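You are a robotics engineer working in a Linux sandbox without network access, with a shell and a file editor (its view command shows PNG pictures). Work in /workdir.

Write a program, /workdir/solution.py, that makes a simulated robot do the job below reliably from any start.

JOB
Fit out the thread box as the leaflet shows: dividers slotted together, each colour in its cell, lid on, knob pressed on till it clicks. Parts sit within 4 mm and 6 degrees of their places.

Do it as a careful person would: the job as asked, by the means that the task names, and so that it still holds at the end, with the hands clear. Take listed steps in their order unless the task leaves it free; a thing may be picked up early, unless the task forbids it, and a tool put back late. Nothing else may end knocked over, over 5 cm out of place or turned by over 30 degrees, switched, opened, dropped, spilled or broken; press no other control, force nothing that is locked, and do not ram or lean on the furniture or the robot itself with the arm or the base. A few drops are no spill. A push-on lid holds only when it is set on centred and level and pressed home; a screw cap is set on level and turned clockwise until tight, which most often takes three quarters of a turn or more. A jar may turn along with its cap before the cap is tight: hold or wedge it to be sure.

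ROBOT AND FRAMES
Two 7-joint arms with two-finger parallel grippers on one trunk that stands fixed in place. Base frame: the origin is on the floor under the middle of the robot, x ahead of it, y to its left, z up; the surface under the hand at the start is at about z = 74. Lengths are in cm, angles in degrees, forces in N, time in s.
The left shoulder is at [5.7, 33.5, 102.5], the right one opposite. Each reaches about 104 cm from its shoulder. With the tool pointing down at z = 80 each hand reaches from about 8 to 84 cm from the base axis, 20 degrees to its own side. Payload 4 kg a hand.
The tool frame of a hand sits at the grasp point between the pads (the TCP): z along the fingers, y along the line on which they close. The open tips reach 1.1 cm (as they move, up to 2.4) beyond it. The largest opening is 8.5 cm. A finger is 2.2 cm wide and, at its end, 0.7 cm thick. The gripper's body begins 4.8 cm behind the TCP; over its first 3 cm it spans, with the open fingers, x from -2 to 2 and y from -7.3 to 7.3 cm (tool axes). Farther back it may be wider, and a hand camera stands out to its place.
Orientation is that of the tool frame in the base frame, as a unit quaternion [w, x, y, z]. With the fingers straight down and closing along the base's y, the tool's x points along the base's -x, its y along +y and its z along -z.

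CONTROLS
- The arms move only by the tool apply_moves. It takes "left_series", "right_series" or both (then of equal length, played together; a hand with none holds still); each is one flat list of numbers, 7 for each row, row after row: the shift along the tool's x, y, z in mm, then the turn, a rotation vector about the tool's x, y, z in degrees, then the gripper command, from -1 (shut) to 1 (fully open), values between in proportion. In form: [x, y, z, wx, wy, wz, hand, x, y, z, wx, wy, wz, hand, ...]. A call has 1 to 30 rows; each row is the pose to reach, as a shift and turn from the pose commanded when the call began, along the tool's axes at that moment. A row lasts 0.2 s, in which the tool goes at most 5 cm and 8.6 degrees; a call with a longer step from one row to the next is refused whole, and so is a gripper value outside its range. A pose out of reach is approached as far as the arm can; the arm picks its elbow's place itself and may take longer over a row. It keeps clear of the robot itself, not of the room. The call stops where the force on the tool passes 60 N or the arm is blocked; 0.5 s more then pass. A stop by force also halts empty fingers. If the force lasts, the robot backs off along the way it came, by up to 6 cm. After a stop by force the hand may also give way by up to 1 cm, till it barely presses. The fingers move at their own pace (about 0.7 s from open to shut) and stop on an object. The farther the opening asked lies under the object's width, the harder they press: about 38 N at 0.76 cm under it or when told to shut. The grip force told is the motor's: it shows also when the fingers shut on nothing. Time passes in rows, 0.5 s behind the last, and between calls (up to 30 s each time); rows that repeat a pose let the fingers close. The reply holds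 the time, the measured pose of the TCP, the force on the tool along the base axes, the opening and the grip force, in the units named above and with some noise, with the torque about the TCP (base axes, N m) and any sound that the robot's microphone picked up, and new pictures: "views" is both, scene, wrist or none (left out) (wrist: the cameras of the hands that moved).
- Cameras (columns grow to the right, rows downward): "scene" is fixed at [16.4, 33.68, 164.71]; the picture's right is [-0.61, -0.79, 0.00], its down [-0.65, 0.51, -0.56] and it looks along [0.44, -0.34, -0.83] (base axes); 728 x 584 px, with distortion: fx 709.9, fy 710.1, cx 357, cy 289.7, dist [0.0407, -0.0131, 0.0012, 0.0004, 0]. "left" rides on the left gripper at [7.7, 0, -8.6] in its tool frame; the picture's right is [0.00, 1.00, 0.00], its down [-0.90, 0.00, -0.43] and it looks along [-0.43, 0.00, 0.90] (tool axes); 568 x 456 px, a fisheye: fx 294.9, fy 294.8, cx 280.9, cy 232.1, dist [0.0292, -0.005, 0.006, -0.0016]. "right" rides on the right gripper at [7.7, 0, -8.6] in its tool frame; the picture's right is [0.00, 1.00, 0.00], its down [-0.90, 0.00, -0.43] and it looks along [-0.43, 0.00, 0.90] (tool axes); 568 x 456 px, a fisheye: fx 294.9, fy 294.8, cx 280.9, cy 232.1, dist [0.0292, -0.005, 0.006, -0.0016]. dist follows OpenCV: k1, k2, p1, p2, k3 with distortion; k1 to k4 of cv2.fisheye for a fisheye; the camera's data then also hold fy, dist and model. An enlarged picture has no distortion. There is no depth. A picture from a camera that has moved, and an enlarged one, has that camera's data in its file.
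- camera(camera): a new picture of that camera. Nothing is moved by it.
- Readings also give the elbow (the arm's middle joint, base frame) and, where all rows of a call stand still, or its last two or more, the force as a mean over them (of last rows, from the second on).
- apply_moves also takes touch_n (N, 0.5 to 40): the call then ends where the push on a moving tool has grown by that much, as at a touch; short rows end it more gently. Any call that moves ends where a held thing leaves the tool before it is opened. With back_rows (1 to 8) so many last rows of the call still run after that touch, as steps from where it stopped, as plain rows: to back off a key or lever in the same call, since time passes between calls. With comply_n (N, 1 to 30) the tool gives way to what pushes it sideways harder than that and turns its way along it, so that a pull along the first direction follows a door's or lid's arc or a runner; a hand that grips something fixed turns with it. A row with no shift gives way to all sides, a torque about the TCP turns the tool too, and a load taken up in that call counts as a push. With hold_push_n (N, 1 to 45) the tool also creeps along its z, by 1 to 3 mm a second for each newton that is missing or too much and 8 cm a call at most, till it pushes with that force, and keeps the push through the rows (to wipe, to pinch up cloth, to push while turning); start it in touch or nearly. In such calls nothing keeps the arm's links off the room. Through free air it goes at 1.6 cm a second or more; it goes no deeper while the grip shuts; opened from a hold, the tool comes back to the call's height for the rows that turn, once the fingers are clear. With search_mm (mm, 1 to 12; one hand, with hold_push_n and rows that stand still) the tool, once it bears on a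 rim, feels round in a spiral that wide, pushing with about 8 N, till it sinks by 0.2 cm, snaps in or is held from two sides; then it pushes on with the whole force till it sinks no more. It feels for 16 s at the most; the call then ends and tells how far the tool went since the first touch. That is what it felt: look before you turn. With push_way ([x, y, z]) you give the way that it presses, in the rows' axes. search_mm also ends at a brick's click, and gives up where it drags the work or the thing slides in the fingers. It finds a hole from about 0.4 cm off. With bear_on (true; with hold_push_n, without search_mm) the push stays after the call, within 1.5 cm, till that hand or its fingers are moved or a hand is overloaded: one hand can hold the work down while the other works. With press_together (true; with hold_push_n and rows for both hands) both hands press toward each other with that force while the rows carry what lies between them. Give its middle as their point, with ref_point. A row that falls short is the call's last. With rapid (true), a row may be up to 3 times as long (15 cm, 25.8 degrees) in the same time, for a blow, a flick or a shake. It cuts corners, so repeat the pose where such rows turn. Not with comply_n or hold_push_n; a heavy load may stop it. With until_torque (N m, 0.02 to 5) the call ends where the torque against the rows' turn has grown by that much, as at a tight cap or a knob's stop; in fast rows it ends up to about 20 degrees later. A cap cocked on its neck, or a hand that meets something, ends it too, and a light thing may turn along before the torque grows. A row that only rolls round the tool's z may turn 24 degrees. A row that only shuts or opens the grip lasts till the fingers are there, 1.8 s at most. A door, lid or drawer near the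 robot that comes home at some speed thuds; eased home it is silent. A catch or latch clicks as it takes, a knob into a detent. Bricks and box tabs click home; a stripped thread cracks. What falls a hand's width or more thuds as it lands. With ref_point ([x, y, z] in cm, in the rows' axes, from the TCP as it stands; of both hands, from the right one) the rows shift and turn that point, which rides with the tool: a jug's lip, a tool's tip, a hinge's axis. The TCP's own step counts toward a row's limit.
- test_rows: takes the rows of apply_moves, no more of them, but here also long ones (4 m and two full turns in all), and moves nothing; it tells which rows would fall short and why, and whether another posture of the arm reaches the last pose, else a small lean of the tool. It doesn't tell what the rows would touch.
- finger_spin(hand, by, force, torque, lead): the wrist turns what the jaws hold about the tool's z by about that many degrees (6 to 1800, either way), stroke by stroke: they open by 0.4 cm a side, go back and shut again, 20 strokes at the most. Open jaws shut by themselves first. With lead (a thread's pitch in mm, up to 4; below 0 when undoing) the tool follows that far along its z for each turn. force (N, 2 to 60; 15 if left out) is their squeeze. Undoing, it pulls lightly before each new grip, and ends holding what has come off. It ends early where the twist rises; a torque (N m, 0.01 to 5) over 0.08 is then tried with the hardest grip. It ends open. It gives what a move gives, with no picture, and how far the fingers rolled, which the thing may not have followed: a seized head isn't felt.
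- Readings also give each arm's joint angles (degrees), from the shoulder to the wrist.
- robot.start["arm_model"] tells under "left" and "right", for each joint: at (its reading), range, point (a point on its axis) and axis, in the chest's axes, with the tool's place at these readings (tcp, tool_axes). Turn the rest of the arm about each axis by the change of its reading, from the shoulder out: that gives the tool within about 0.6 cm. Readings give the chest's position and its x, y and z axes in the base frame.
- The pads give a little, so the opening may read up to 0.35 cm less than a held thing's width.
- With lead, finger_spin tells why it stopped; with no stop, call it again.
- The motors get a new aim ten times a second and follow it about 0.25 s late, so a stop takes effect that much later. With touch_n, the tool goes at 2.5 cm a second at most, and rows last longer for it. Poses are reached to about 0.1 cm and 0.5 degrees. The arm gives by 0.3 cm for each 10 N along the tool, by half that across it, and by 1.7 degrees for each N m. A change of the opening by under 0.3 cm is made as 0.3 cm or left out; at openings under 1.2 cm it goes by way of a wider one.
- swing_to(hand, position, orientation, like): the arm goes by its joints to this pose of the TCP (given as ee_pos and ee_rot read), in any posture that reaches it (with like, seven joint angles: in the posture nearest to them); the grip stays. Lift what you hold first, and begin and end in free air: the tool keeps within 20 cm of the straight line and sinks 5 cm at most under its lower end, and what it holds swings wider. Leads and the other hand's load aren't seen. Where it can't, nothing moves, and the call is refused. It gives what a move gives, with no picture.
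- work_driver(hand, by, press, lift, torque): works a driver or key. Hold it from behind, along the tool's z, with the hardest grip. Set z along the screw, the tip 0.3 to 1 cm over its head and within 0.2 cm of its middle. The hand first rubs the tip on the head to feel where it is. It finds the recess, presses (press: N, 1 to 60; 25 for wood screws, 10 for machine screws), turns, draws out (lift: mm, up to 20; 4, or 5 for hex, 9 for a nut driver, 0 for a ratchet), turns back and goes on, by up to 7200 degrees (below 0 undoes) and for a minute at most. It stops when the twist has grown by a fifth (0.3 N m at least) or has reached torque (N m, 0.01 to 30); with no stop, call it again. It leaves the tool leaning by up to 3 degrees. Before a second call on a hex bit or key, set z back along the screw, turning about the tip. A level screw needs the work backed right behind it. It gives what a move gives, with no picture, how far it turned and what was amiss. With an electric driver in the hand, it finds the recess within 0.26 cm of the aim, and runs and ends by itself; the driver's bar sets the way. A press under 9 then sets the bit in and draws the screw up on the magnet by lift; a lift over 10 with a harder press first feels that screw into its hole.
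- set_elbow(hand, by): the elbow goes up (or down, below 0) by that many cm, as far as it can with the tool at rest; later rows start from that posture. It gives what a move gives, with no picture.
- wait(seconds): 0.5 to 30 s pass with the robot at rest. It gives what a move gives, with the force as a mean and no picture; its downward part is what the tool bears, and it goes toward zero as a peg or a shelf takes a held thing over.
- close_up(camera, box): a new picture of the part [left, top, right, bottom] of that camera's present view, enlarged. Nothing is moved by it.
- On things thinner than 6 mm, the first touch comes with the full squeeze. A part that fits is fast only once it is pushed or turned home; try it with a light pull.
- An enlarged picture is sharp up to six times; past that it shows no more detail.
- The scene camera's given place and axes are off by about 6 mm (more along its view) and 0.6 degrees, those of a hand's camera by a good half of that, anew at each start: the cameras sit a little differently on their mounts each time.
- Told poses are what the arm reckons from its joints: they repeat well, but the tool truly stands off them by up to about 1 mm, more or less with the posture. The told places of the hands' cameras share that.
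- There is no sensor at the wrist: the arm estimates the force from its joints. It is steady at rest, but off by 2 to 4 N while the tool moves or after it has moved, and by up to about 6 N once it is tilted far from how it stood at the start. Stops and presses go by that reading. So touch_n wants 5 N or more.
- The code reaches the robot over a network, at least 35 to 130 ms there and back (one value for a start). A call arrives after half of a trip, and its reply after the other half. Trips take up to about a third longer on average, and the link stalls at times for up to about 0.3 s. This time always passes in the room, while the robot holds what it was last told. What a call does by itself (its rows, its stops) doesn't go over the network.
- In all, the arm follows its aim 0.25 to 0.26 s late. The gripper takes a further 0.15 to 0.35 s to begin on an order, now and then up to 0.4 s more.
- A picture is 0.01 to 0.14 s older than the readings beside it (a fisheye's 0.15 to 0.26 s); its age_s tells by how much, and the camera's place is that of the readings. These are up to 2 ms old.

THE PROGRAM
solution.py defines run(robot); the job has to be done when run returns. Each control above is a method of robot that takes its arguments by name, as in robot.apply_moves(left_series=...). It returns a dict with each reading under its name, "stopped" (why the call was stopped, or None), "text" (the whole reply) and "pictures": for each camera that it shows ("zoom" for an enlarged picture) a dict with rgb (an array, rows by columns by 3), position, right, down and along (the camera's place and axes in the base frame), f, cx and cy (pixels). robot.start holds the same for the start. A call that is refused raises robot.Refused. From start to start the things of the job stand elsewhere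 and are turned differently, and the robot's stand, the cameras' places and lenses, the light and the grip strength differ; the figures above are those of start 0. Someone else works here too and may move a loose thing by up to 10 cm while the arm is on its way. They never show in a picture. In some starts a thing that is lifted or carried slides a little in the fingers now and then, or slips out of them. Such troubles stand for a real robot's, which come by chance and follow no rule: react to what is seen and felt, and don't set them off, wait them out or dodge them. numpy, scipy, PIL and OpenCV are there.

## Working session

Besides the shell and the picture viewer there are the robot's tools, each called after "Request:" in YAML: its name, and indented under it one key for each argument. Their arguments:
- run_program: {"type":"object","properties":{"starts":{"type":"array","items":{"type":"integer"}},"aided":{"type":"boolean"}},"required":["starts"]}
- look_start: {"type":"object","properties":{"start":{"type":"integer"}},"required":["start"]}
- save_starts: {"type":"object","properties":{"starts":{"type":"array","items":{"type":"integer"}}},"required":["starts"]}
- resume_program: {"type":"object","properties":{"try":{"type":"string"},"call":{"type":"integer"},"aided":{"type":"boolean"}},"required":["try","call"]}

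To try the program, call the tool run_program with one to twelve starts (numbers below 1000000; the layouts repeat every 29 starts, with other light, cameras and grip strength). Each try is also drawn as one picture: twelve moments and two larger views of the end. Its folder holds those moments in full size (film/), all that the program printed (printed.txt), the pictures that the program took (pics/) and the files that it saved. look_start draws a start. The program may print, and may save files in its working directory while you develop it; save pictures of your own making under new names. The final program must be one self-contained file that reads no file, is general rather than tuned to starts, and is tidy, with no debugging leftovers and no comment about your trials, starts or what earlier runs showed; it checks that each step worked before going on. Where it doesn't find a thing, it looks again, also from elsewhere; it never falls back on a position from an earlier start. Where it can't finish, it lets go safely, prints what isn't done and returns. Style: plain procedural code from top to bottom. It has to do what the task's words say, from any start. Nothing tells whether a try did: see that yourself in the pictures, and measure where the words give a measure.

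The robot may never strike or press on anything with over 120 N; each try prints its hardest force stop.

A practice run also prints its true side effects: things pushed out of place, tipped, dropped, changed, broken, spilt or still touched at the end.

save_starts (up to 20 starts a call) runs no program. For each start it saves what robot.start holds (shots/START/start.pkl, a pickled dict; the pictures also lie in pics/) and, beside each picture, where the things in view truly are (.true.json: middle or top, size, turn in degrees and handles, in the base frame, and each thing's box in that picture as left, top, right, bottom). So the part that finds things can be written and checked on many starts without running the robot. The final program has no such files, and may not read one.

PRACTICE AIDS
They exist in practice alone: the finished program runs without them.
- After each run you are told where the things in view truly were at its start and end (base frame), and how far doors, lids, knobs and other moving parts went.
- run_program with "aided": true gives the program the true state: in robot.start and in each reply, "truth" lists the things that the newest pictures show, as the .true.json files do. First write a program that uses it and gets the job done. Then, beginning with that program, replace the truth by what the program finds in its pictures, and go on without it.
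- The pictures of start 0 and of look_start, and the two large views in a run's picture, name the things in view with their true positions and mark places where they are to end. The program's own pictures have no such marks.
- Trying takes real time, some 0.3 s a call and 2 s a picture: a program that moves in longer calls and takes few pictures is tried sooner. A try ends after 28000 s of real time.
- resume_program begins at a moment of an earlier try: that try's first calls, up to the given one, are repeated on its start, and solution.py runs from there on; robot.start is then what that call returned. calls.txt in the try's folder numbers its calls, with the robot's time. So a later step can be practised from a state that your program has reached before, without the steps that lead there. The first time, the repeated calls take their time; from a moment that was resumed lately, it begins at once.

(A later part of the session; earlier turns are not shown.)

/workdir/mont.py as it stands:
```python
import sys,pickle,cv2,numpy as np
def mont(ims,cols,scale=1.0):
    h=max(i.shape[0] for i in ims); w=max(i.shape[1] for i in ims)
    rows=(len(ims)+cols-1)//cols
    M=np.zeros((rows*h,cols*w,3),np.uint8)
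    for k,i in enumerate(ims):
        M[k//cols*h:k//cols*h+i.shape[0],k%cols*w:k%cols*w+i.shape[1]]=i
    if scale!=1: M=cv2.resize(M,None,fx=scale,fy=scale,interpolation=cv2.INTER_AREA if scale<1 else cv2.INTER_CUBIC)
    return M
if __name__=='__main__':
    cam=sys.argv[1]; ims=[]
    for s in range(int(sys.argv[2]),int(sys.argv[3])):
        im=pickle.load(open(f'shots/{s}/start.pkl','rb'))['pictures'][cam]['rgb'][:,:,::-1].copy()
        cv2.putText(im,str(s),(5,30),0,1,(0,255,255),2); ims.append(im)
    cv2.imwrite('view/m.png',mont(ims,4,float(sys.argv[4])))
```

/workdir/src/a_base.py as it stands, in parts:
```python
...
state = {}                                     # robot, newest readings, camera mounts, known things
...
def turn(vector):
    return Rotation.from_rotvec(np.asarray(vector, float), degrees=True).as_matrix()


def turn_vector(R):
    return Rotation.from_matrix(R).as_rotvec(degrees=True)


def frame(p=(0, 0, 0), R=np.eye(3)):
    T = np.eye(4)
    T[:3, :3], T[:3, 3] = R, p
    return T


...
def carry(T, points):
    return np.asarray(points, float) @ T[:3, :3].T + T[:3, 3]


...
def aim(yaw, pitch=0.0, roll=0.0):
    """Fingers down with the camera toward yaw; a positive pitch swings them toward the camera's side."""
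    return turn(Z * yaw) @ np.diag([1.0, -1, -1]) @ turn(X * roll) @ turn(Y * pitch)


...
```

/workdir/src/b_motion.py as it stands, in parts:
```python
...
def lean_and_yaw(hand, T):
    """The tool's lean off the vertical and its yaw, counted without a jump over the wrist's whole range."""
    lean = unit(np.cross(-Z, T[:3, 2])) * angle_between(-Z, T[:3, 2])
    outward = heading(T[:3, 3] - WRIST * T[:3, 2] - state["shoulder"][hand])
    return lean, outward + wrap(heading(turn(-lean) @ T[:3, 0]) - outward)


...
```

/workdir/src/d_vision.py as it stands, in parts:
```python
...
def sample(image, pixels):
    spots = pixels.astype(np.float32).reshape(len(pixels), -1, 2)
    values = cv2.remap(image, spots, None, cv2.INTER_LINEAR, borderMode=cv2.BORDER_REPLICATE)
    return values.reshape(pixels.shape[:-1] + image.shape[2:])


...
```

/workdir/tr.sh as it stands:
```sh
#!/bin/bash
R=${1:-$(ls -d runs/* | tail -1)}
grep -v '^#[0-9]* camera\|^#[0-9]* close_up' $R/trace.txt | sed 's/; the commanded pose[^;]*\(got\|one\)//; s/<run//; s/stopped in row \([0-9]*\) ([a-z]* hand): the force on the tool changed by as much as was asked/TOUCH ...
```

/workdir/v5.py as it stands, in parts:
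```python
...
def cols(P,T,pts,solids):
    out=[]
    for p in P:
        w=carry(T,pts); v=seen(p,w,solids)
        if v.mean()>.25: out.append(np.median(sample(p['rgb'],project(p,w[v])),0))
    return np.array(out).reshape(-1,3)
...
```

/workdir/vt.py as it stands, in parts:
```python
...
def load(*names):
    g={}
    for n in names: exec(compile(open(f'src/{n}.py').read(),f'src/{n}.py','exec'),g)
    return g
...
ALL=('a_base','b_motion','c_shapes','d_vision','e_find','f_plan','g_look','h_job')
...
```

View /workdir/runs/019_start3/film.png

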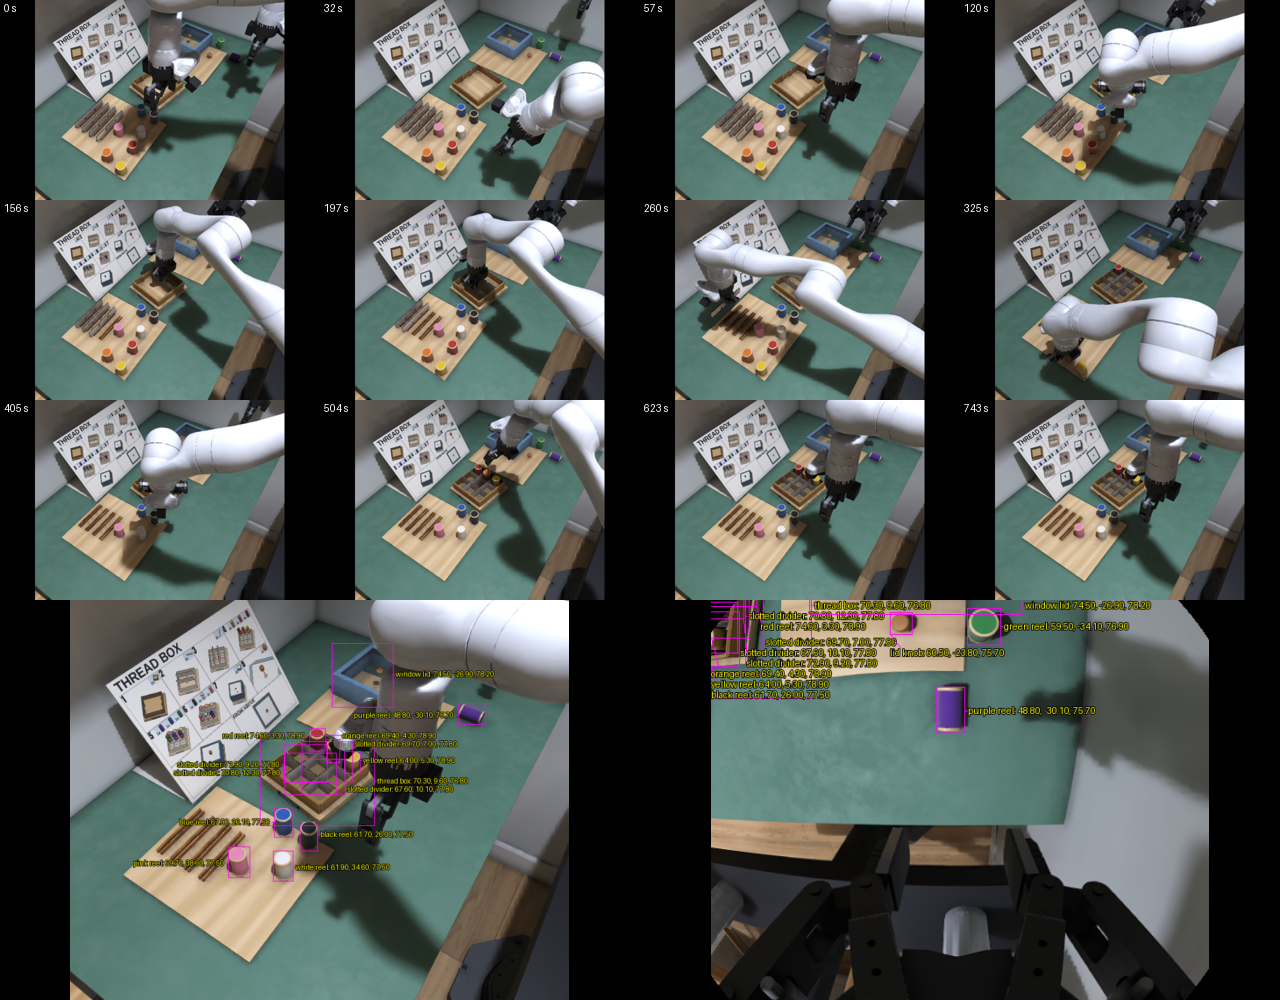

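```bash
cd /workdir && grep -h "blocked\|leant" runs/0*/trace.txt | cut -c1-330 | sed 's/hardest press.*//' | head -40; grep -l "leant" runs/0*/trace.txt
```

```text
#44 t95.8 move<shot<run r n26 {} p[50.66, -51.75, 93.39] yaw-63.1 lean17.0 F[-1.5, -1.5, -0.3] g8.51/0.0 q[-14, 41, 29, 74, -26, 86, -18] stopped in row 18 (right hand): the arm was blocked (forearm on something outside); the commanded pose is now the measured one the right forearm leant on something, up to 57 N 
#45 t96.8 move<shot<run r n13 {'views': 'wrist'} p[51.1, -51.18, 93.45] yaw-64.1 lean17.9 F[-1.5, -2.0, 0.5] g8.51/0.1 q[-14, 41, 29, 74, -27, 86, -19] stopped in row 2 (right hand): the arm was blocked; the commanded pose is now the measured one the right forearm leant on something, up to 39 N 
#46 t97.8 move<shot<run r n1 {} p[51.07, -51.17, 93.46] yaw-63.9 lean17.9 F[-1.7, -1.9, 0.2] g8.51/0.1 q[-14, 41, 29, 74, -27, 86, -19]  the right forearm leant on something, up to 12 N 
#47 t99.2 move<shot<run r n18 {} p[50.85, -49.73, 93.51] yaw-71.9 lean20.2 F[-0.8, -2.8, 0.3] g8.51/0.1 q[-14, 40, 29, 77, -30, 86, -25] stopped in row 5 (right hand): the arm was blocked; the commanded pose is now the measured one the right forearm leant on something, up to 42 N 
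#48 t100.4 move<shot<run r n19 {'views': 'wrist'} p[50.76, -48.94, 93.1] yaw-77.0 lean21.4 F[-0.5, -2.2, 0.7] g8.51/0.1 q[-14, 40, 30, 79, -32, 84, -28] stopped in row 4 (right hand): the arm was blocked (forearm on something outside); the commanded pose is now the measured one the right forearm leant on something, up to 45 N ha
#49 t102.5 swing<run r n0 {} p[48.73, -47.37, 94.64] yaw-68.8 lean24.4 F[1.1, -1.3, -1.0] g8.51/0.0 q[-21, 35, 18, 83, -27, 83, -22] stopped (right hand): the arm was blocked; the commanded pose is now the measured one the right forearm leant on something, up to 47 N 
#54 t111.7 move<shot<run l n6 {} p[68.78, 23.15, 92.97] yaw0.0 lean9.8 F[0.3, -0.3, 0.0] g8.51/0.0 q[3, 65, -30, 24, 24, 104, -15]  the right forearm leant on something, up to 5 N 
#3 t19.5 move<run r n16 {'views': 'wrist'} p[40.23, -27.08, 104.8] yaw18.9 lean1.1 F[0.7, -1.3, 1.6] g8.53/0.1 q[-47, 18, -73, 99, 18, 77, -11] stopped in row 6 (right hand): the arm was blocked (upper arm on something outside); the commanded pose is now the measured one the right upper arm leant on something, up to 43 N hardest
#3 t19.0 move<run r n16 {'views': 'wrist'} p[40.84, -26.7, 104.77] yaw20.4 lean1.4 F[-1.8, -0.2, 0.3] g8.52/0.1 q[-44, 19, -72, 98, 20, 77, -12] stopped in row 6 (right hand): the arm was blocked; the commanded pose is now the measured one the right upper arm leant on something, up to 62 N 
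#6 t25.7 move<run r n9 {'views': 'wrist'} p[64.35, -28.94, 99.01] yaw0.1 lean25.0 F[-1.0, 0.8, -0.4] g8.52/0.0 q[-26, 33, -50, 91, 43, 48, -37] stopped in row 4 (right hand): the arm was blocked; the commanded pose is now the measured one the right upper arm leant on something, up to 21 N 
#7 t30.3 move<run r n20 {'views': 'wrist'} p[61.31, -25.26, 98.94] yaw-79.9 lean0.1 F[-0.7, -0.2, -1.0] g8.52/0.2 q[-7, 40, -31, 64, 20, 81, -101]  the right upper arm leant on something, up to 5 N 
#369 t756 travel<take r n13  p[58.23, -28.3, 85.37] y35p15r-0 F[-2.1, -2.0, -2.2] g4.96 q[-31, 45, -50, 100, 41, 41, -1] stopped in row 11 (right hand): the arm was blocked (upper arm on something outside); the commanded pose is now the measured one the right upper arm leant on something, up to 32 N stops so far: 1
SETBACK stopped in row 11 (right hand): the arm was blocked (upper arm on something outside); the commanded pose is now the measured one
#370 t759 travel<survey r n10  p[44.03, -31.06, 102.0] y-0p0r0 F[-1.5, -1.2, -2.5] g4.96 q[-38, 19, -54, 97, 16, 72, -20]  the right upper arm leant on something, up to 18 N stops so far: 1
#401 t830 travel<take r n12  p[49.3, -32.33, 96.35] y20p6r-1 F[-2.2, -2.1, -2.5] g5.06 q[-43, 30, -61, 100, 29, 61, -7] stopped in row 7 (right hand): the arm was blocked (upper arm on something outside); the commanded pose is now the measured one the right upper arm leant on something, up to 75 N 
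SETBACK stopped in row 7 (right hand): the arm was blocked (upper arm on something outside); the commanded pose is now the measured one
#433 t902 travel<take r n12  p[48.47, -32.02, 97.35] y17p6r-0 F[-2.9, -2.1, -2.5] g5.06 q[-43, 30, -64, 100, 29, 63, -12] stopped in row 6 (right hand): the arm was blocked (upper arm on something outside); the commanded pose is now the measured one the right upper arm leant on something, up to 82 N 
SETBACK stopped in row 6 (right hand): the arm was blocked (upper arm on something outside); the commanded pose is now the measured one
#328 t606 travel<look_from r n15  p[52.7, -42.42, 87.94] y59p1r1 F[-0.1, 1.4, 0.5] g8.51 q[-42, 42, -50, 95, 36, 59, 40] stopped in row 15 (right hand): the arm was blocked (upper arm on something outside); the commanded pose is now the measured one the right upper arm leant on something, up to 50 N 
SETBACK stopped in row 15 (right hand): the arm was blocked (upper arm on something outside); the commanded pose is now the measured one
#358 t673 travel<look_from r n11  p[50.62, -43.79, 92.03] y51p-1r2 F[-0.4, -1.9, -1.1] g8.51 q[-47, 38, -57, 96, 38, 64, 31] stopped in row 10 (right hand): the arm was blocked (upper arm on something outside); the commanded pose is now the measured one the right upper arm leant on something, up to 83 N 
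SETBACK stopped in row 10 (right hand): the arm was blocked (upper arm on something outside); the commanded pose is now the measured one
#388 t741 travel<look_from r n12  p[50.51, -43.78, 91.63] y52p-0r2 F[0.3, -0.1, 1.6] g8.51 q[-47, 38, -56, 96, 36, 64, 33] stopped in row 11 (right hand): the arm was blocked (upper arm on something outside); the commanded pose is now the measured one the right upper arm leant on something, up to 87 N 
SETBACK stopped in row 11 (right hand): the arm was blocked (upper arm on something outside); the commanded pose is now the measured one
#418 t808 travel<look_from r n12  p[49.55, -42.13, 93.43] y44p-1r3 F[0.7, 0.0, -0.9] g8.51 q[-48, 38, -61, 97, 38, 67, 21] stopped in row 9 (right hand): the arm was blocked (upper arm on something outside); the commanded pose is now the measured one the right upper arm leant on something, up to 85 N 
SETBACK stopped in row 9 (right hand): the arm was blocked (upper arm on something outside); the commanded pose is now the measured one
#448 t875 travel<look_from r n12  p[48.94, -40.74, 94.48] y39p-0r2 F[-1.4, -1.8, 1.2] g8.51 q[-49, 37, -65, 97, 38, 69, 14] stopped in row 9 (right hand): the arm was blocked (upper arm on something outside); the commanded pose is now the measured one the right upper arm leant on something, up to 96 N 
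SETBACK stopped in row 9 (right hand): the arm was blocked (upper arm on something outside); the commanded pose is now the measured one
#478 t941 travel<look_from r n11  p[49.06, -41.11, 94.2] y40p-0r2 F[0.5, -2.3, -0.8] g8.51 q[-49, 37, -64, 97, 38, 68, 15] stopped in row 8 (right hand): the arm was blocked (upper arm on something outside); the commanded pose is now the measured one the right upper arm leant on something, up to 86 N 
SETBACK stopped in row 8 (right hand): the arm was blocked (upper arm on something outside); the commanded pose is now the measured one
#316 t588 travel<close_in r n9  p[52.02, -43.64, 85.95] y31p15r1 F[-2.5, -2.9, -0.2] g5.04 q[-42, 33, -30, 108, 9, 32, 41] e-49 d[3.7 5.8 4.5][-0.5 -0.6  0.6]  the right upper arm leant on something, up to 46 N 
#317 t589 tuck_elbow<travel r n0 {'by': 15} p[51.6, -44.26, 85.38] y30p15r0 F[-1.8, -1.6, -2.9] g5.04 q[-39, 32, -24, 109, 2, 31, 47] e-47  the right upper arm leant on something, up to 47 N 
#322 t594 lower<take r n7 {'touch_n': 8} p[51.86, -44.38, 81.21] y30p15r1 F[-3.2, -2.6, -0.4] g5.04 q[-36, 37, -22, 110, 4, 25, 47] e-48 d[1.9 0.1 4.7][-0.5 -0.1  0.1]  the right upper arm leant on something, up to 43 N 
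#323 t596 rise<travel r n4  p[51.65, -44.47, 85.04] y30p15r0 F[-2.9, -2.0, -2.0] g5.04 q[-38, 33, -24, 108, 3, 31, 47] e-48 d[-2.1 -0.9 -4.9][ 0.4  0.4 -0.1]  the right upper arm leant on something, up to 39 N 
#369 t677 travel<close_in r n9  p[51.22, -43.34, 86.61] y29p14r-0 F[-4.0, -2.9, 0.4] g5.04 q[-39, 31, -27, 108, 6, 34, 41] e-47 d[-4.2  9.3 11.1][-0.1  1.  -1. ] stopped in row 9 (right hand): the arm was blocked (upper arm on something outside); the commanded pose is now the measured one the right upper arm leant on something, 
SETBACK stopped in row 9 (right hand): the arm was blocked (upper arm on something outside); the commanded pose is now the measured one
#208 t402 lower<take r n6 {'touch_n': 8} p[59.16, -31.71, 83.37] y17p31r1 F[0.2, -0.4, -2.0] g5.04 q[-23, 36, -26, 118, -68, -5, 92] e-43 d[ 3.8 27.2 27.9][-1.  -1.6  2.1] stopped in row 4 (right hand): the arm was blocked (upper arm on something outside); the commanded pose is now the measured one the right upper arm leant on s
#254 t484 lower<take r n7 {'touch_n': 8} p[59.3, -33.49, 82.67] y16p31r1 F[0.9, 1.5, -0.2] g5.04 q[-23, 37, -23, 118, -38, -4, 63] e-44 d[ 6.1  8.7 20.9][-0.9 -1.8  1.2] stopped in row 7 (right hand): the arm was blocked (upper arm on something outside); the commanded pose is now the measured one the right upper arm leant on som
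#255 t485 rise<travel r n3  p[59.36, -33.52, 85.63] y16p31r1 F[0.2, 0.8, -1.4] g5.04 q[-19, 32, -17, 117, -39, 3, 62] e-41 d[ 0.6 -0.3 -0. ][-0.1  0.  -0.2]  the right upper arm leant on something, up to 24 N 
#299 t566 lower<take r n7 {'touch_n': 8} p[59.26, -32.29, 82.22] y16p31r1 F[0.5, -1.6, -1.1] g5.04 q[-21, 38, -22, 118, -36, -4, 60] e-43 d[ 5.9 20.2 16.4][-0.6 -1.1  1.5] stopped in row 7 (right hand): the arm was blocked (upper arm on something outside); the commanded pose is now the measured one the right upper arm leant on s
runs/011_start0/trace.txt
runs/016_start119/trace.txt
runs/016_start120/trace.txt
runs/017_start11/trace.txt
runs/017_start5/trace.txt
runs/019_start2/trace.txt
runs/019_start3/trace.txt
```

```bash
cd /workdir && cat > w5.py <<'E'
import pickle,glob,numpy as np,cv2
ims=[]
for f in sorted(glob.glob('runs/01[6-9]_*/rec.pkl')):
    R=pickle.load(open(f,'rb'))
    if not isinstance(R,dict) or R.get('ground') is None: continue
    G=R['ground']; t=(G<74.1); cols=np.nonzero(t[4:40].mean(0)>0.3)[0]
    st=pickle.loads(R['rec'][14]['state']) if len(R['rec'])>14 else None
    th=st['things']
    lo=min(th,key=lambda n:th[n]['pose'][1,3])
    print(f,'green y',cols.min()-62,cols.max()-62,'wall',round(st['wall'],1),lo,th[lo]['pose'][:2,3].round(1),st['shoulder']['right'].round(1))
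    ims.append(cv2.resize((t*255).astype(np.uint8),None,fx=3,fy=3,interpolation=0))
while len(ims)%4: ims.append(ims[0]*0)
cv2.imwrite('view/m.png',np.vstack([np.hstack(ims[i:i+4]) for i in range(0,len(ims),4)]))
E
python3 w5.py; python3 - <<'E'
import json,glob,numpy as np
for s in range(29):
    T={}
    for f in glob.glob(f'/workdir/shots/{s}/pics/*.true.json'):
        d=json.load(open(f)); d=d if isinstance(d,list) else d.get('things',d)
        for t in d: T[t['name']+(str(round(t['centre'][0])) if 'div' in t['name'] else '')]=t
    R=[(n,t) for n,t in T.items() if t['centre'][1]<-22]
    print(s,'; '.join(f"{n.replace(' reel','').replace('window ','').replace('lid knob','KNOB').replace('slotted divider','div')[:6]}({t['centre'][0]:.0f},{t['centre'][1]:.0f}{',t%d'%t['tilt'] if t['tilt'] else ''})" for n,t in sorted(R,key=lambda x:x[1]['centre'][1])[:5]))
E
```

```text
runs/017_start0/rec.pkl green y -62 54 wall -58.3 knob [ 51.8 -47.3] [  6.  -33.5 102.5]
runs/017_start11/rec.pkl green y -53 61 wall -45.6 green [ 56.4 -34.1] [  6.2 -33.5 102.5]
runs/017_start19/rec.pkl green y -62 54 wall -60.5 knob [ 62.  -46.3] [  6.  -33.6 102.5]
runs/017_start5/rec.pkl green y -58 59 wall -58.0 green [ 51.1 -47. ] [  6.2 -33.5 102.5]
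runs/018_start11/rec.pkl green y -53 61 wall -45.6 green [ 56.3 -34.1] [  6.2 -33.5 102.5]
runs/018_start19/rec.pkl green y -62 54 wall -60.5 knob [ 61.9 -46.3] [  6.  -33.6 102.5]
runs/018_start5/rec.pkl green y -58 59 wall -58.1 green [ 51.2 -47.1] [  6.2 -33.5 102.5]
runs/019_start0/rec.pkl green y -62 54 wall -58.3 knob [ 51.8 -47.3] [  6.  -33.5 102.5]
runs/019_start1/rec.pkl green y -62 49 wall -64.6 knob [ 48.5 -48.9] [  5.7 -33.5 102.5]
runs/019_start11/rec.pkl green y -53 61 wall -45.6 green [ 56.4 -34.1] [  6.2 -33.5 102.5]
runs/019_start16/rec.pkl green y -53 61 wall -50.0 knob [ 35.3 -34.7] [  6.1 -33.5 102.5]
runs/019_start2/rec.pkl green y -53 61 wall -53.2 purple [ 59.  -42.2] [  6.2 -33.5 102.5]
runs/019_start20/rec.pkl green y -53 61 wall -44.2 green [ 55.2 -33.2] [  6.1 -33.5 102.5]
runs/019_start27/rec.pkl green y -58 59 wall -57.7 knob [ 54.8 -46.7] [  6.1 -33.5 102.5]
runs/019_start3/rec.pkl green y -48 61 wall -46.9 green [ 59.5 -34. ] [  6.3 -33.4 102.5]
runs/019_start7/rec.pkl green y -62 54 wall -59.3 knob [ 53.6 -48.3] [  5.8 -33.5 102.5]
0 KNOB(52,-47); green(56,-38); lid(70,-36); purple(55,-28)
1 KNOB(49,-49); purple(61,-47); lid(78,-45); green(62,-38)
2 purple(59,-42,t90); lid(75,-32)
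3 green(60,-34); purple(49,-30,t91); lid(74,-27); KNOB(60,-24)
4 KNOB(56,-26)
5 green(51,-47,t90); lid(72,-33); purple(55,-28); KNOB(50,-27)
6 green(48,-53,t90); lid(69,-43,t2); KNOB(49,-33); purple(49,-22)
7 KNOB(54,-48,t60); purple(60,-40); lid(75,-39); green(60,-25)
8 green(47,-43); KNOB(56,-40); lid(74,-36); purple(58,-29)
9 purple(56,-40,t90); lid(72,-30,t3); KNOB(54,-24)
10 purple(41,-35); lid(73,-28); KNOB(50,-24)
11 green(56,-34); lid(73,-26)
12 KNOB(49,-50); green(60,-35); lid(73,-34); purple(54,-24)
13 green(52,-31); lid(72,-25,t2)
14 green(61,-46); KNOB(55,-43); lid(75,-42,t3); purple(56,-28)
15 KNOB(50,-37); lid(74,-34); green(50,-28)
16 KNOB(35,-35); purple(50,-31); lid(65,-30)
17 KNOB(56,-32); green(61,-25); lid(81,-23)
18 green(56,-32); lid(70,-26)
19 KNOB(62,-46); lid(78,-41); green(60,-37); purple(62,-23)
20 green(55,-33); KNOB(55,-25)
21 green(59,-48); lid(78,-44); KNOB(61,-37); purple(62,-27)
22 KNOB(60,-39); green(55,-34); lid(72,-28); purple(56,-23)
23 purple(46,-46); KNOB(52,-36); lid(66,-35)
24 KNOB(48,-42); lid(66,-36); green(50,-32)
25 purple(49,-40); lid(72,-35); KNOB(52,-29)
26 purple(51,-35); lid(72,-30,t3); KNOB(55,-26)
27 KNOB(55,-47,t180); green(42,-40,t90); lid(68,-28)
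28 lid(74,-41); KNOB(59,-40); green(56,-28)
```

```bash
cd /workdir && cat > w6.py <<'E'
import re,glob,pickle,numpy as np
from vt import *
g=load(*ALL); globals().update(g)
S=pickle.load(open('shots/3/start.pkl','rb')); M=S['arm_model']['right']; chest=np.array(S['chest position'])
print({k:np.round(v,2).tolist() for k,v in M.items()})
at0=np.array(M['at']); P0=np.array(M['point'])+chest; A0=np.array(M['axis']); T0=frame(np.array(M['tcp'])+chest,np.array(M['tool_axes']).T)
def fk(q):
    T=np.eye(4); Ps=[];As=[]
    for i in range(7):
        Ps.append(carry(T,P0[i])); As.append(T[:3,:3]@A0[i]); R=turn(A0[i]*(q[i]-at0[i])); T=T@frame(P0[i]-R@P0[i],R)
    T=T@T0; Ps=np.array(Ps);As=np.array(As)
    return T,np.vstack([np.cross(As,T[:3,3]-Ps).T/100,As.T]),Ps
state['shoulder']={'right':P0[1]}
rows=[]
for f in sorted(glob.glob('runs/019_*/trace.txt')):
    prev=None
    for l in open(f):
        m=re.match(r'#(\d+) t\d+ (\S+) r n(\d+).* q\[(.*?)\] e(-?\d+)',l)
        if not m: continue
        q=np.array(eval(m[4]),float)
        if prev is not None and m[2].startswith(('travel','lower','rise')) and 'stopped' not in l: rows.append((f[5:-10],m[1],m[2],int(m[3]),prev,q))
        prev=q
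def sim(q,Tb,n=12):
    Ta=fk(q)[0]; (l0,y0),(l1,y1)=lean_and_yaw('right',Ta),lean_and_yaw('right',Tb); q=q.copy()
    for s in list(np.arange(1,n+1)/n)+[1]:
        G=frame(Ta[:3,3]+s*(Tb-Ta)[:3,3],turn(l0+s*(l1-l0))@aim(y0+s*(y1-y0)))
        T,J,_=fk(q); e=np.r_[(G-T)[:3,3]/100,np.radians(turn_vector(G[:3,:3]@T[:3,:3].T))]
        q+=np.degrees(J.T@np.linalg.solve(J@J.T+1e-5*np.eye(6),e))
    return q
import random; random.seed(1)
for r in random.sample(rows,45):
    q0,q1=r[4:]; qs=sim(q0,fk(q1)[0]); 
    print(r[0],r[1],r[2][:12],r[3],q0.astype(int),q1.astype(int),'e %.0f -> %.0f  leastnorm %.0f'%(fk(q0)[2][3][1],fk(q1)[2][3][1],fk(qs)[2][3][1]))
E
python3 w6.py
```

```text
Traceback (most recent call last):
  File "/workdir/w6.py", line 5, in <module>
    print({k:np.round(v,2).tolist() for k,v in M.items()})
             ~~~~~~~~^^^^^
numpy._core._exceptions._UFuncOutputCastingError: Cannot cast ufunc 'multiply' output from dtype('float64') to dtype('bool') with casting rule 'same_kind'
```

```bash
cd /workdir && sed -i 's/^print({k:np.round.*/print(M)/' w6.py && python3 w6.py 2>&1 | cut -c1-1500
```

```text
{'at': [40.25, 19.72, -4.55, 90.56, 1.65, 69.8, 134.96], 'range': [[-175.0, 175.0], [-126.0, 126.0], [-175.0, 175.0], [2.0, 145.0], [-175.0, 175.0], [-117.0, 117.0], [-175.0, 175.0]], 'point': [[6.0, -33.0, -12.84], [6.35, -33.41, 0.0], [12.18, -29.31, 19.8], [17.15, -24.27, 39.63], [30.51, -9.96, 32.44], [37.51, -2.91, 28.78], [37.5, -2.9, 12.04]], 'axis': [[0.0, 0.0, 1.0], [-0.6461, 0.7632, 0.0], [-0.2575, -0.218, -0.9414], [-0.7011, 0.7125, 0.0268], [-0.6624, -0.6648, 0.3454], [-0.7084, 0.7058, -0.0002], [0.0, 0.0002, 1.0]], 'slides': [False, False, False, False, False, False, False], 'tcp': [37.5, -2.9, -2.17], 'tool_axes': [[-1.0, -0.0011, 0.0], [-0.0011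, 1.0, -0.0002], [0.0, -0.0002, -1.0]]}
019_start11 469 lower<close_ 2 [ 10  57  13  50 -14  70  31] [ 10  57  13  49 -14  71  31] e -27 -> -27  leastnorm -27
019_start1 264 lower<set_do 13 [ 21  52   7  60 -12  55  26] [ 21  54   7  63 -12  50  27] e -22 -> -21  leastnorm -21
019_start2 553 travel<close 8 [  22   22   19   96  -41   51 -103] [ 13  28  13  90 -35  51 -67] e -28 -> -29  leastnorm -29
019_start11 305 travel<surve 6 [ 49  20  14 110  11  35 -24] [ 70  18  27 119  20  28 -62] e -22 -> -21  leastnorm -21
019_start7 263 lower<set_do 8 [ 20  59   0  36   0  84 -55] [ 20  62   0  35   0  84 -55] e -21 -> -21  leastnorm -21
019_start3 280 travel<surve 8 [ 82  20  42 120   8  27 -50] [34 34 12 86 -7 36  0] e -18 -> -20  leastnorm -20
019_start7 22 travel<surve 6 [26 21  6 94  2 57 29] [ 48  12  13 114  13  39 -26] e -27 -> -27  leastnorm -27
019_start27 461 travel<close 6 [ 63  38  84 111 -60  73 -51] [ 61  45  74 106 -55  68 -31] e -10 -> -7  leastnorm -7
019_start2 220 travel<watch 8 [ 38  47  17  73 -35  37  -2] [ 37  36  26  86 -46  44 -39] e -14 -> -18  leastnorm -18
019_start11 34 travel<surve 8 [ 21  30   8  81  12  69 -93] [  8  20  -3  92   8  68 -47] e -26 -> -32  leastnorm -32
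019_start7 182 travel<surve 9 [-8 28 -6 99  2 29  3] [-44   3 -21 136 -26  20  46] e -36 -> -35  leastnorm -35
019_start0 346 rise<take 8 [-4 56 -2 56  2 69 62] [-3 52 -1 48  1 80 63] e -36 -> -35  leastnorm -36
019_start27 559 travel<put 5 [ 37  52  41  55 -32  82  87] [ 44  57  40  45 -33  86  75] e -13 -> -9  leastnorm -9
019_start3 38 travel<watch 8 [ 10  18   0  96 -22  52 -90] [  14   22    2   95  -32   47 -113] e -31 -> -30  leastnorm -30
019_start0 23 travel<surve 6 [ 47  12  12 114  13  39 -25] [ 64   9  17 123  28  34 -69] e -27 -> -27  leastnorm -27
019_start3 251 lower<close_ 8 [-19  31 -14 117 -40   6  62] [-23  36 -20 118 -39   0  63] e -41 -> -43  leastnorm -43
019_start2 593 lower<take 7 [18 42  1 98 -9 26 20] [18 44  1 98 -9 23 20] e -25 -> -24  leastnorm -24
019_start2 301 travel<put 9 [ 27  28  18 119  31  43  56] [ 42  32  35 122  34  34  14] e -24 -> -18  leastnorm -18
019_start11 193 travel<surve 9 [ 19  25  -3 103   5  27  -6] [-5 28 -2 99 -2 28  5] e -28 -> -35  leastnorm -35
019_start20 422 travel<surve 9 [ 16  26  -8 103  10  27 -11] [-9 28 -7 98  4 29  1] e -28 -> -37  leastnorm -37
019_start0 352 lower<set_do 13 [22 50 -4 58  3 73 46] [23 52 -4 62  4 67 45] e -21 -> -21  leastnorm -20
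019_start0 261 travel<put 7 [ 16  33  16  91 -10  58 -26] [ 26  48  15  60 -12  73 -41] e -27 -> -20  leastnorm -20
019_start0 336 travel<close 9 [ 10  12  27 111 -41  58 -81] [  6  20  22 102 -36  57 -47] e -32 -> -32  leastnorm -32
019_start0 48 travel<watch 8 [  8  16 -12 112  -3  34  90] [  8  14  -3 112 -17  38  56] e -32 -> -32  leastnorm -32
019_start27 467 lower<take 7 [ 59  51  68 102 -53  65 -18] [ 58  53  66 103 -55  63 -17] e -5 -> -5  leastnorm -5
019_start2 258 travel<close 9 [  6  42  30  82 -23  62  16] [ -3  41  14  83 -11  57  70] e -31 -> -35  leastnorm -35
019_start27 684 travel<look_ 7 [  26   62   84   93  -62   83 -101] [ 23  57  77  92 -57  78 -66] e -18 -> -20  leastnorm -20
019_start0 347 travel<put 6 [-3 52 -1 48  1 80 63] [12 47 -3 58  2 76 52] e -35 -> -27  leastnorm -27
019_start7 481 travel<look_ 7 [  24   36   55  107  -35   56 -119] [ 16  33  44 105 -28  53 -87] e -23 -> -27  leastnorm -27
019_start2 280 travel<look_ 8 [  2  22  20 116 -10  44  45] [ 13  23  34 116 -18  46   2] e -33 -> -30  leastnorm -30
019_start3 209 rise<travel 2 [-23  36 -26 118 -68  -5  92] [-11  31  -9 118 -69   6  90] e -43 -> -38  leastnorm -38
019_start7 264 lower<set_do 13 [ 20  62   0  35   0  84 -55] [ 20  64   0  39  -1  78 -56] e -21 -> -21  leastnorm -21
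019_start2 316 travel<close 9 [-10  25   0 118  17  19   0] [-42  33 -30 108   9  32  41] e -37 -> -49  leastnorm -49
019_start27 253 travel<watch 9 [ 24  63  -2  36   1  82 -23] [ 21  42   2  72 -10  59 -52] e -18 -> -23  leastnorm -23
019_start2 307 lower<set_do 22 [ 68  66  72 128  -9   6 -74] [ 65  76  63 127 -15   0 -79] e 3 -> 4  leastnorm 4
019_start2 267 travel<put 7 [-9 41  4 82 -3 58 99] [-14  23   3 116  -2  41 108] e -38 -> -37  leastnorm -38
019_start3 333 travel<surve 8 [ 24  30  14  81   9  69 -90] [ 12  19   3  92   6  68 -46] e -25 -> -31  leastnorm -31
019_start20 267 travel<surve 6 [ 30  19  15 106  -4  46  37] [ 57  11  26 126  11  28 -21] e -27 -> -26  leastnorm -26
019_start0 260 rise<take 8 [ 15  40  14  96 -13  45 -24] [ 16  33  16  91 -10  58 -26] e -26 -> -27  leastnorm -27
019_start27 667 travel<surve 9 [ 29  35  52 100 -52  41  47] [ 33   2  60 138 -35  22  57] e -22 -> -33  leastnorm -32
019_start11 183 travel<surve 7 [ -5  24 -19  90   8  67  32] [ -4  34 -25  81  14  69  57] e -35 -> -35  leastnorm -35
019_start16 385 travel<look_ 7 [  28   15   34  130  -13   39 -122] [  34   15   41  130  -16   39 -147] e -28 -> -27  leastnorm -27
019_start20 308 travel<park 8 [  2  13  -3  98  -6  65 -30] [-1 12 -5 98  1 70 -5] e -33 -> -34  leastnorm -34
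019_start11 316 travel<surve 8 [ 32  38  24  76   1  68 -87] [ 20  22  13  91   2  67 -44] e -20 -> -28  leastnorm -28
019_start27 137 travel<watch 2 [  6  10   6 113 -38  48 -97] [  7  10   6 113 -37  48 -98] e -33 -> -33  leastnorm -33
```

```bash
cd /workdir && ./tr.sh runs/019_start27 | grep -n "PLAN\|SETBACK\|END" | cut -c1-220 | tail -22; cat runs/019_start27/printed.txt; ./tr.sh runs/019_start20 | grep -n "PLAN\|SETBACK\|END" | cut -c1-220 | tail -12
```

```text
108:PLAN first upper divider left cost 0.6 final True from first upper divider [72.55 28.27 76.4 ] y-89.8 t180.0 | err[0.05 0.07 0.  ] y-90.0 t180
136:PLAN second upper divider left cost 0.6 final True from second upper divider [76.37 28.26 76.39] y-89.8 t180.0 | err[-0.03  0.06 -0.01] y-90.0 t180
171:PLAN red left cost 0.5 final False from red [42.24 31.24 75.75] y-116.0 t90.0 | err[-0.06  0.04  0.05] y-93.0 t90
195:PLAN red left cost 2.0 final False from red [38.02  9.97 75.75] y-169.5 t90.0 | err[-0.08 -0.03  0.05] y-90.0 t90
259:PLAN red right cost 1.3 final True from red [38.03 -0.09 76.9 ] y179.6 t0.0 | err[0.03 0.01 0.  ] y-118.0 t180 OLD
290:PLAN orange left cost 1.3 final True from orange [58.37 38.24 77.5 ] y-0.0 t0.0 | err[-0.03  0.04  0.  ] y-90.0 t0 OLD
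313:PLAN yellow left cost 1.1 final True from yellow [48.85 38.33 77.5 ] y0.0 t0.0 | err[-0.05  0.03  0.  ] y-17.0 t0
351:PLAN green right cost 0.5 final False from green [ 42.45 -40.23  75.76] y-144.7 t90.0 | err[ 0.05 -0.13  0.06] y-90.0 t90
387:PLAN green right cost 1.8 final False from green [38.12 -8.01 75.75] y-112.0 t90.0 | err[ 0.12 -0.01  0.05] y-90.0 t90
418:PLAN green left cost 1.7 final True from green [38.13  1.93 76.9 ] y-90.0 t0.0 | err[ 0.03 -0.27  0.  ] y-46.0 t180 OLD
422:SETBACK the green is no longer where it was
472:PLAN green left cost 1.7 final True from green [45.48  2.91 76.9 ] y0.0 t0.0 | err[0.08 0.01 0.  ] y-46.0 t180 OLD
495:PLAN blue left cost 1.2 final True from blue [58.34 14.91 77.5 ] y0.0 t0.0 | err[0.04 0.01 0.  ] y-164.0 t0
521:PLAN purple right cost 1.1 final True from purple [ 49.55 -17.21  77.5 ] y0.0 t0.0 | err[ 0.05 -0.11  0.  ] y-179.0 t0 OLD
550:PLAN pink left cost 1.2 final True from pink [57.1  23.23 77.5 ] y0.0 t0.0 | err[-0.    0.03  0.  ] y-91.0 t0 OLD
574:PLAN white left cost 1.1 final True from white [49.81 19.11 77.5 ] y0.0 t0.0 | err[0.01 0.01 0.  ] y-7.0 t0
597:PLAN black left cost 1.1 final True from black [58.28 29.73 77.5 ] y-0.0 t0.0 | err[-0.02  0.03  0.  ] y111.0 t0
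645:PLAN lid right cost 0.9 final True from lid [ 68.15 -28.16  78.31] y-0.1 t0.3 | err[ 0.05 -0.06  0.11] y-90.0 t0 OLD
686:SETBACK no hand can get at the knob
742:SETBACK no hand can get at the knob
798:SETBACK no hand can get at the knob
803:END 1373 s 129 cpu
Setback: row 1 steps farther than a row can; nothing moved.
Setback: the green is no longer where it was.
Setback: no hand can get at the knob.
Setback: no hand can get at the knob.
Setback: no hand can get at the knob.
Not done: knob.
135:PLAN second upper divider left cost 1.8 final True from second upper divider [81.35 33.23 76.4 ] y-89.9 t180.0 | err[ 0.05  0.03 -0.  ] y-90.0 t180
163:PLAN red left cost 1.8 final True from red [55.75 36.51 77.5 ] y0.0 t0.0 | err[-0.05  0.01  0.  ] y-90.0 t0
187:PLAN orange left cost 1.7 final True from orange [58.45 43.49 77.5 ] y0.0 t0.0 | err[-0.05 -0.01  0.  ] y-54.0 t0
210:PLAN yellow left cost 1.8 final True from yellow [62.48 26.39 77.5 ] y0.0 t0.0 | err[-0.02 -0.01  0.  ] y116.0 t0
236:PLAN green right cost 1.9 final True from green [ 55.23 -33.21  77.5 ] y0.0 t0.0 | err[ 0.03 -0.01  0.  ] y-84.0 t0 OLD
274:PLAN blue left cost 0.9 final False from blue [60.91 17.26 77.04] y-100.1 t133.4 | err[ 0.01 -0.04 -0.06] y-76.0 t50
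300:SETBACK the blue does not go down into its place
354:SETBACK the blue does not go down into its place
410:SETBACK the blue does not go down into its place
469:SETBACK the blue does not go down into its place
528:SETBACK the blue does not go down into its place
541:END 1005 s 73 cpu
```

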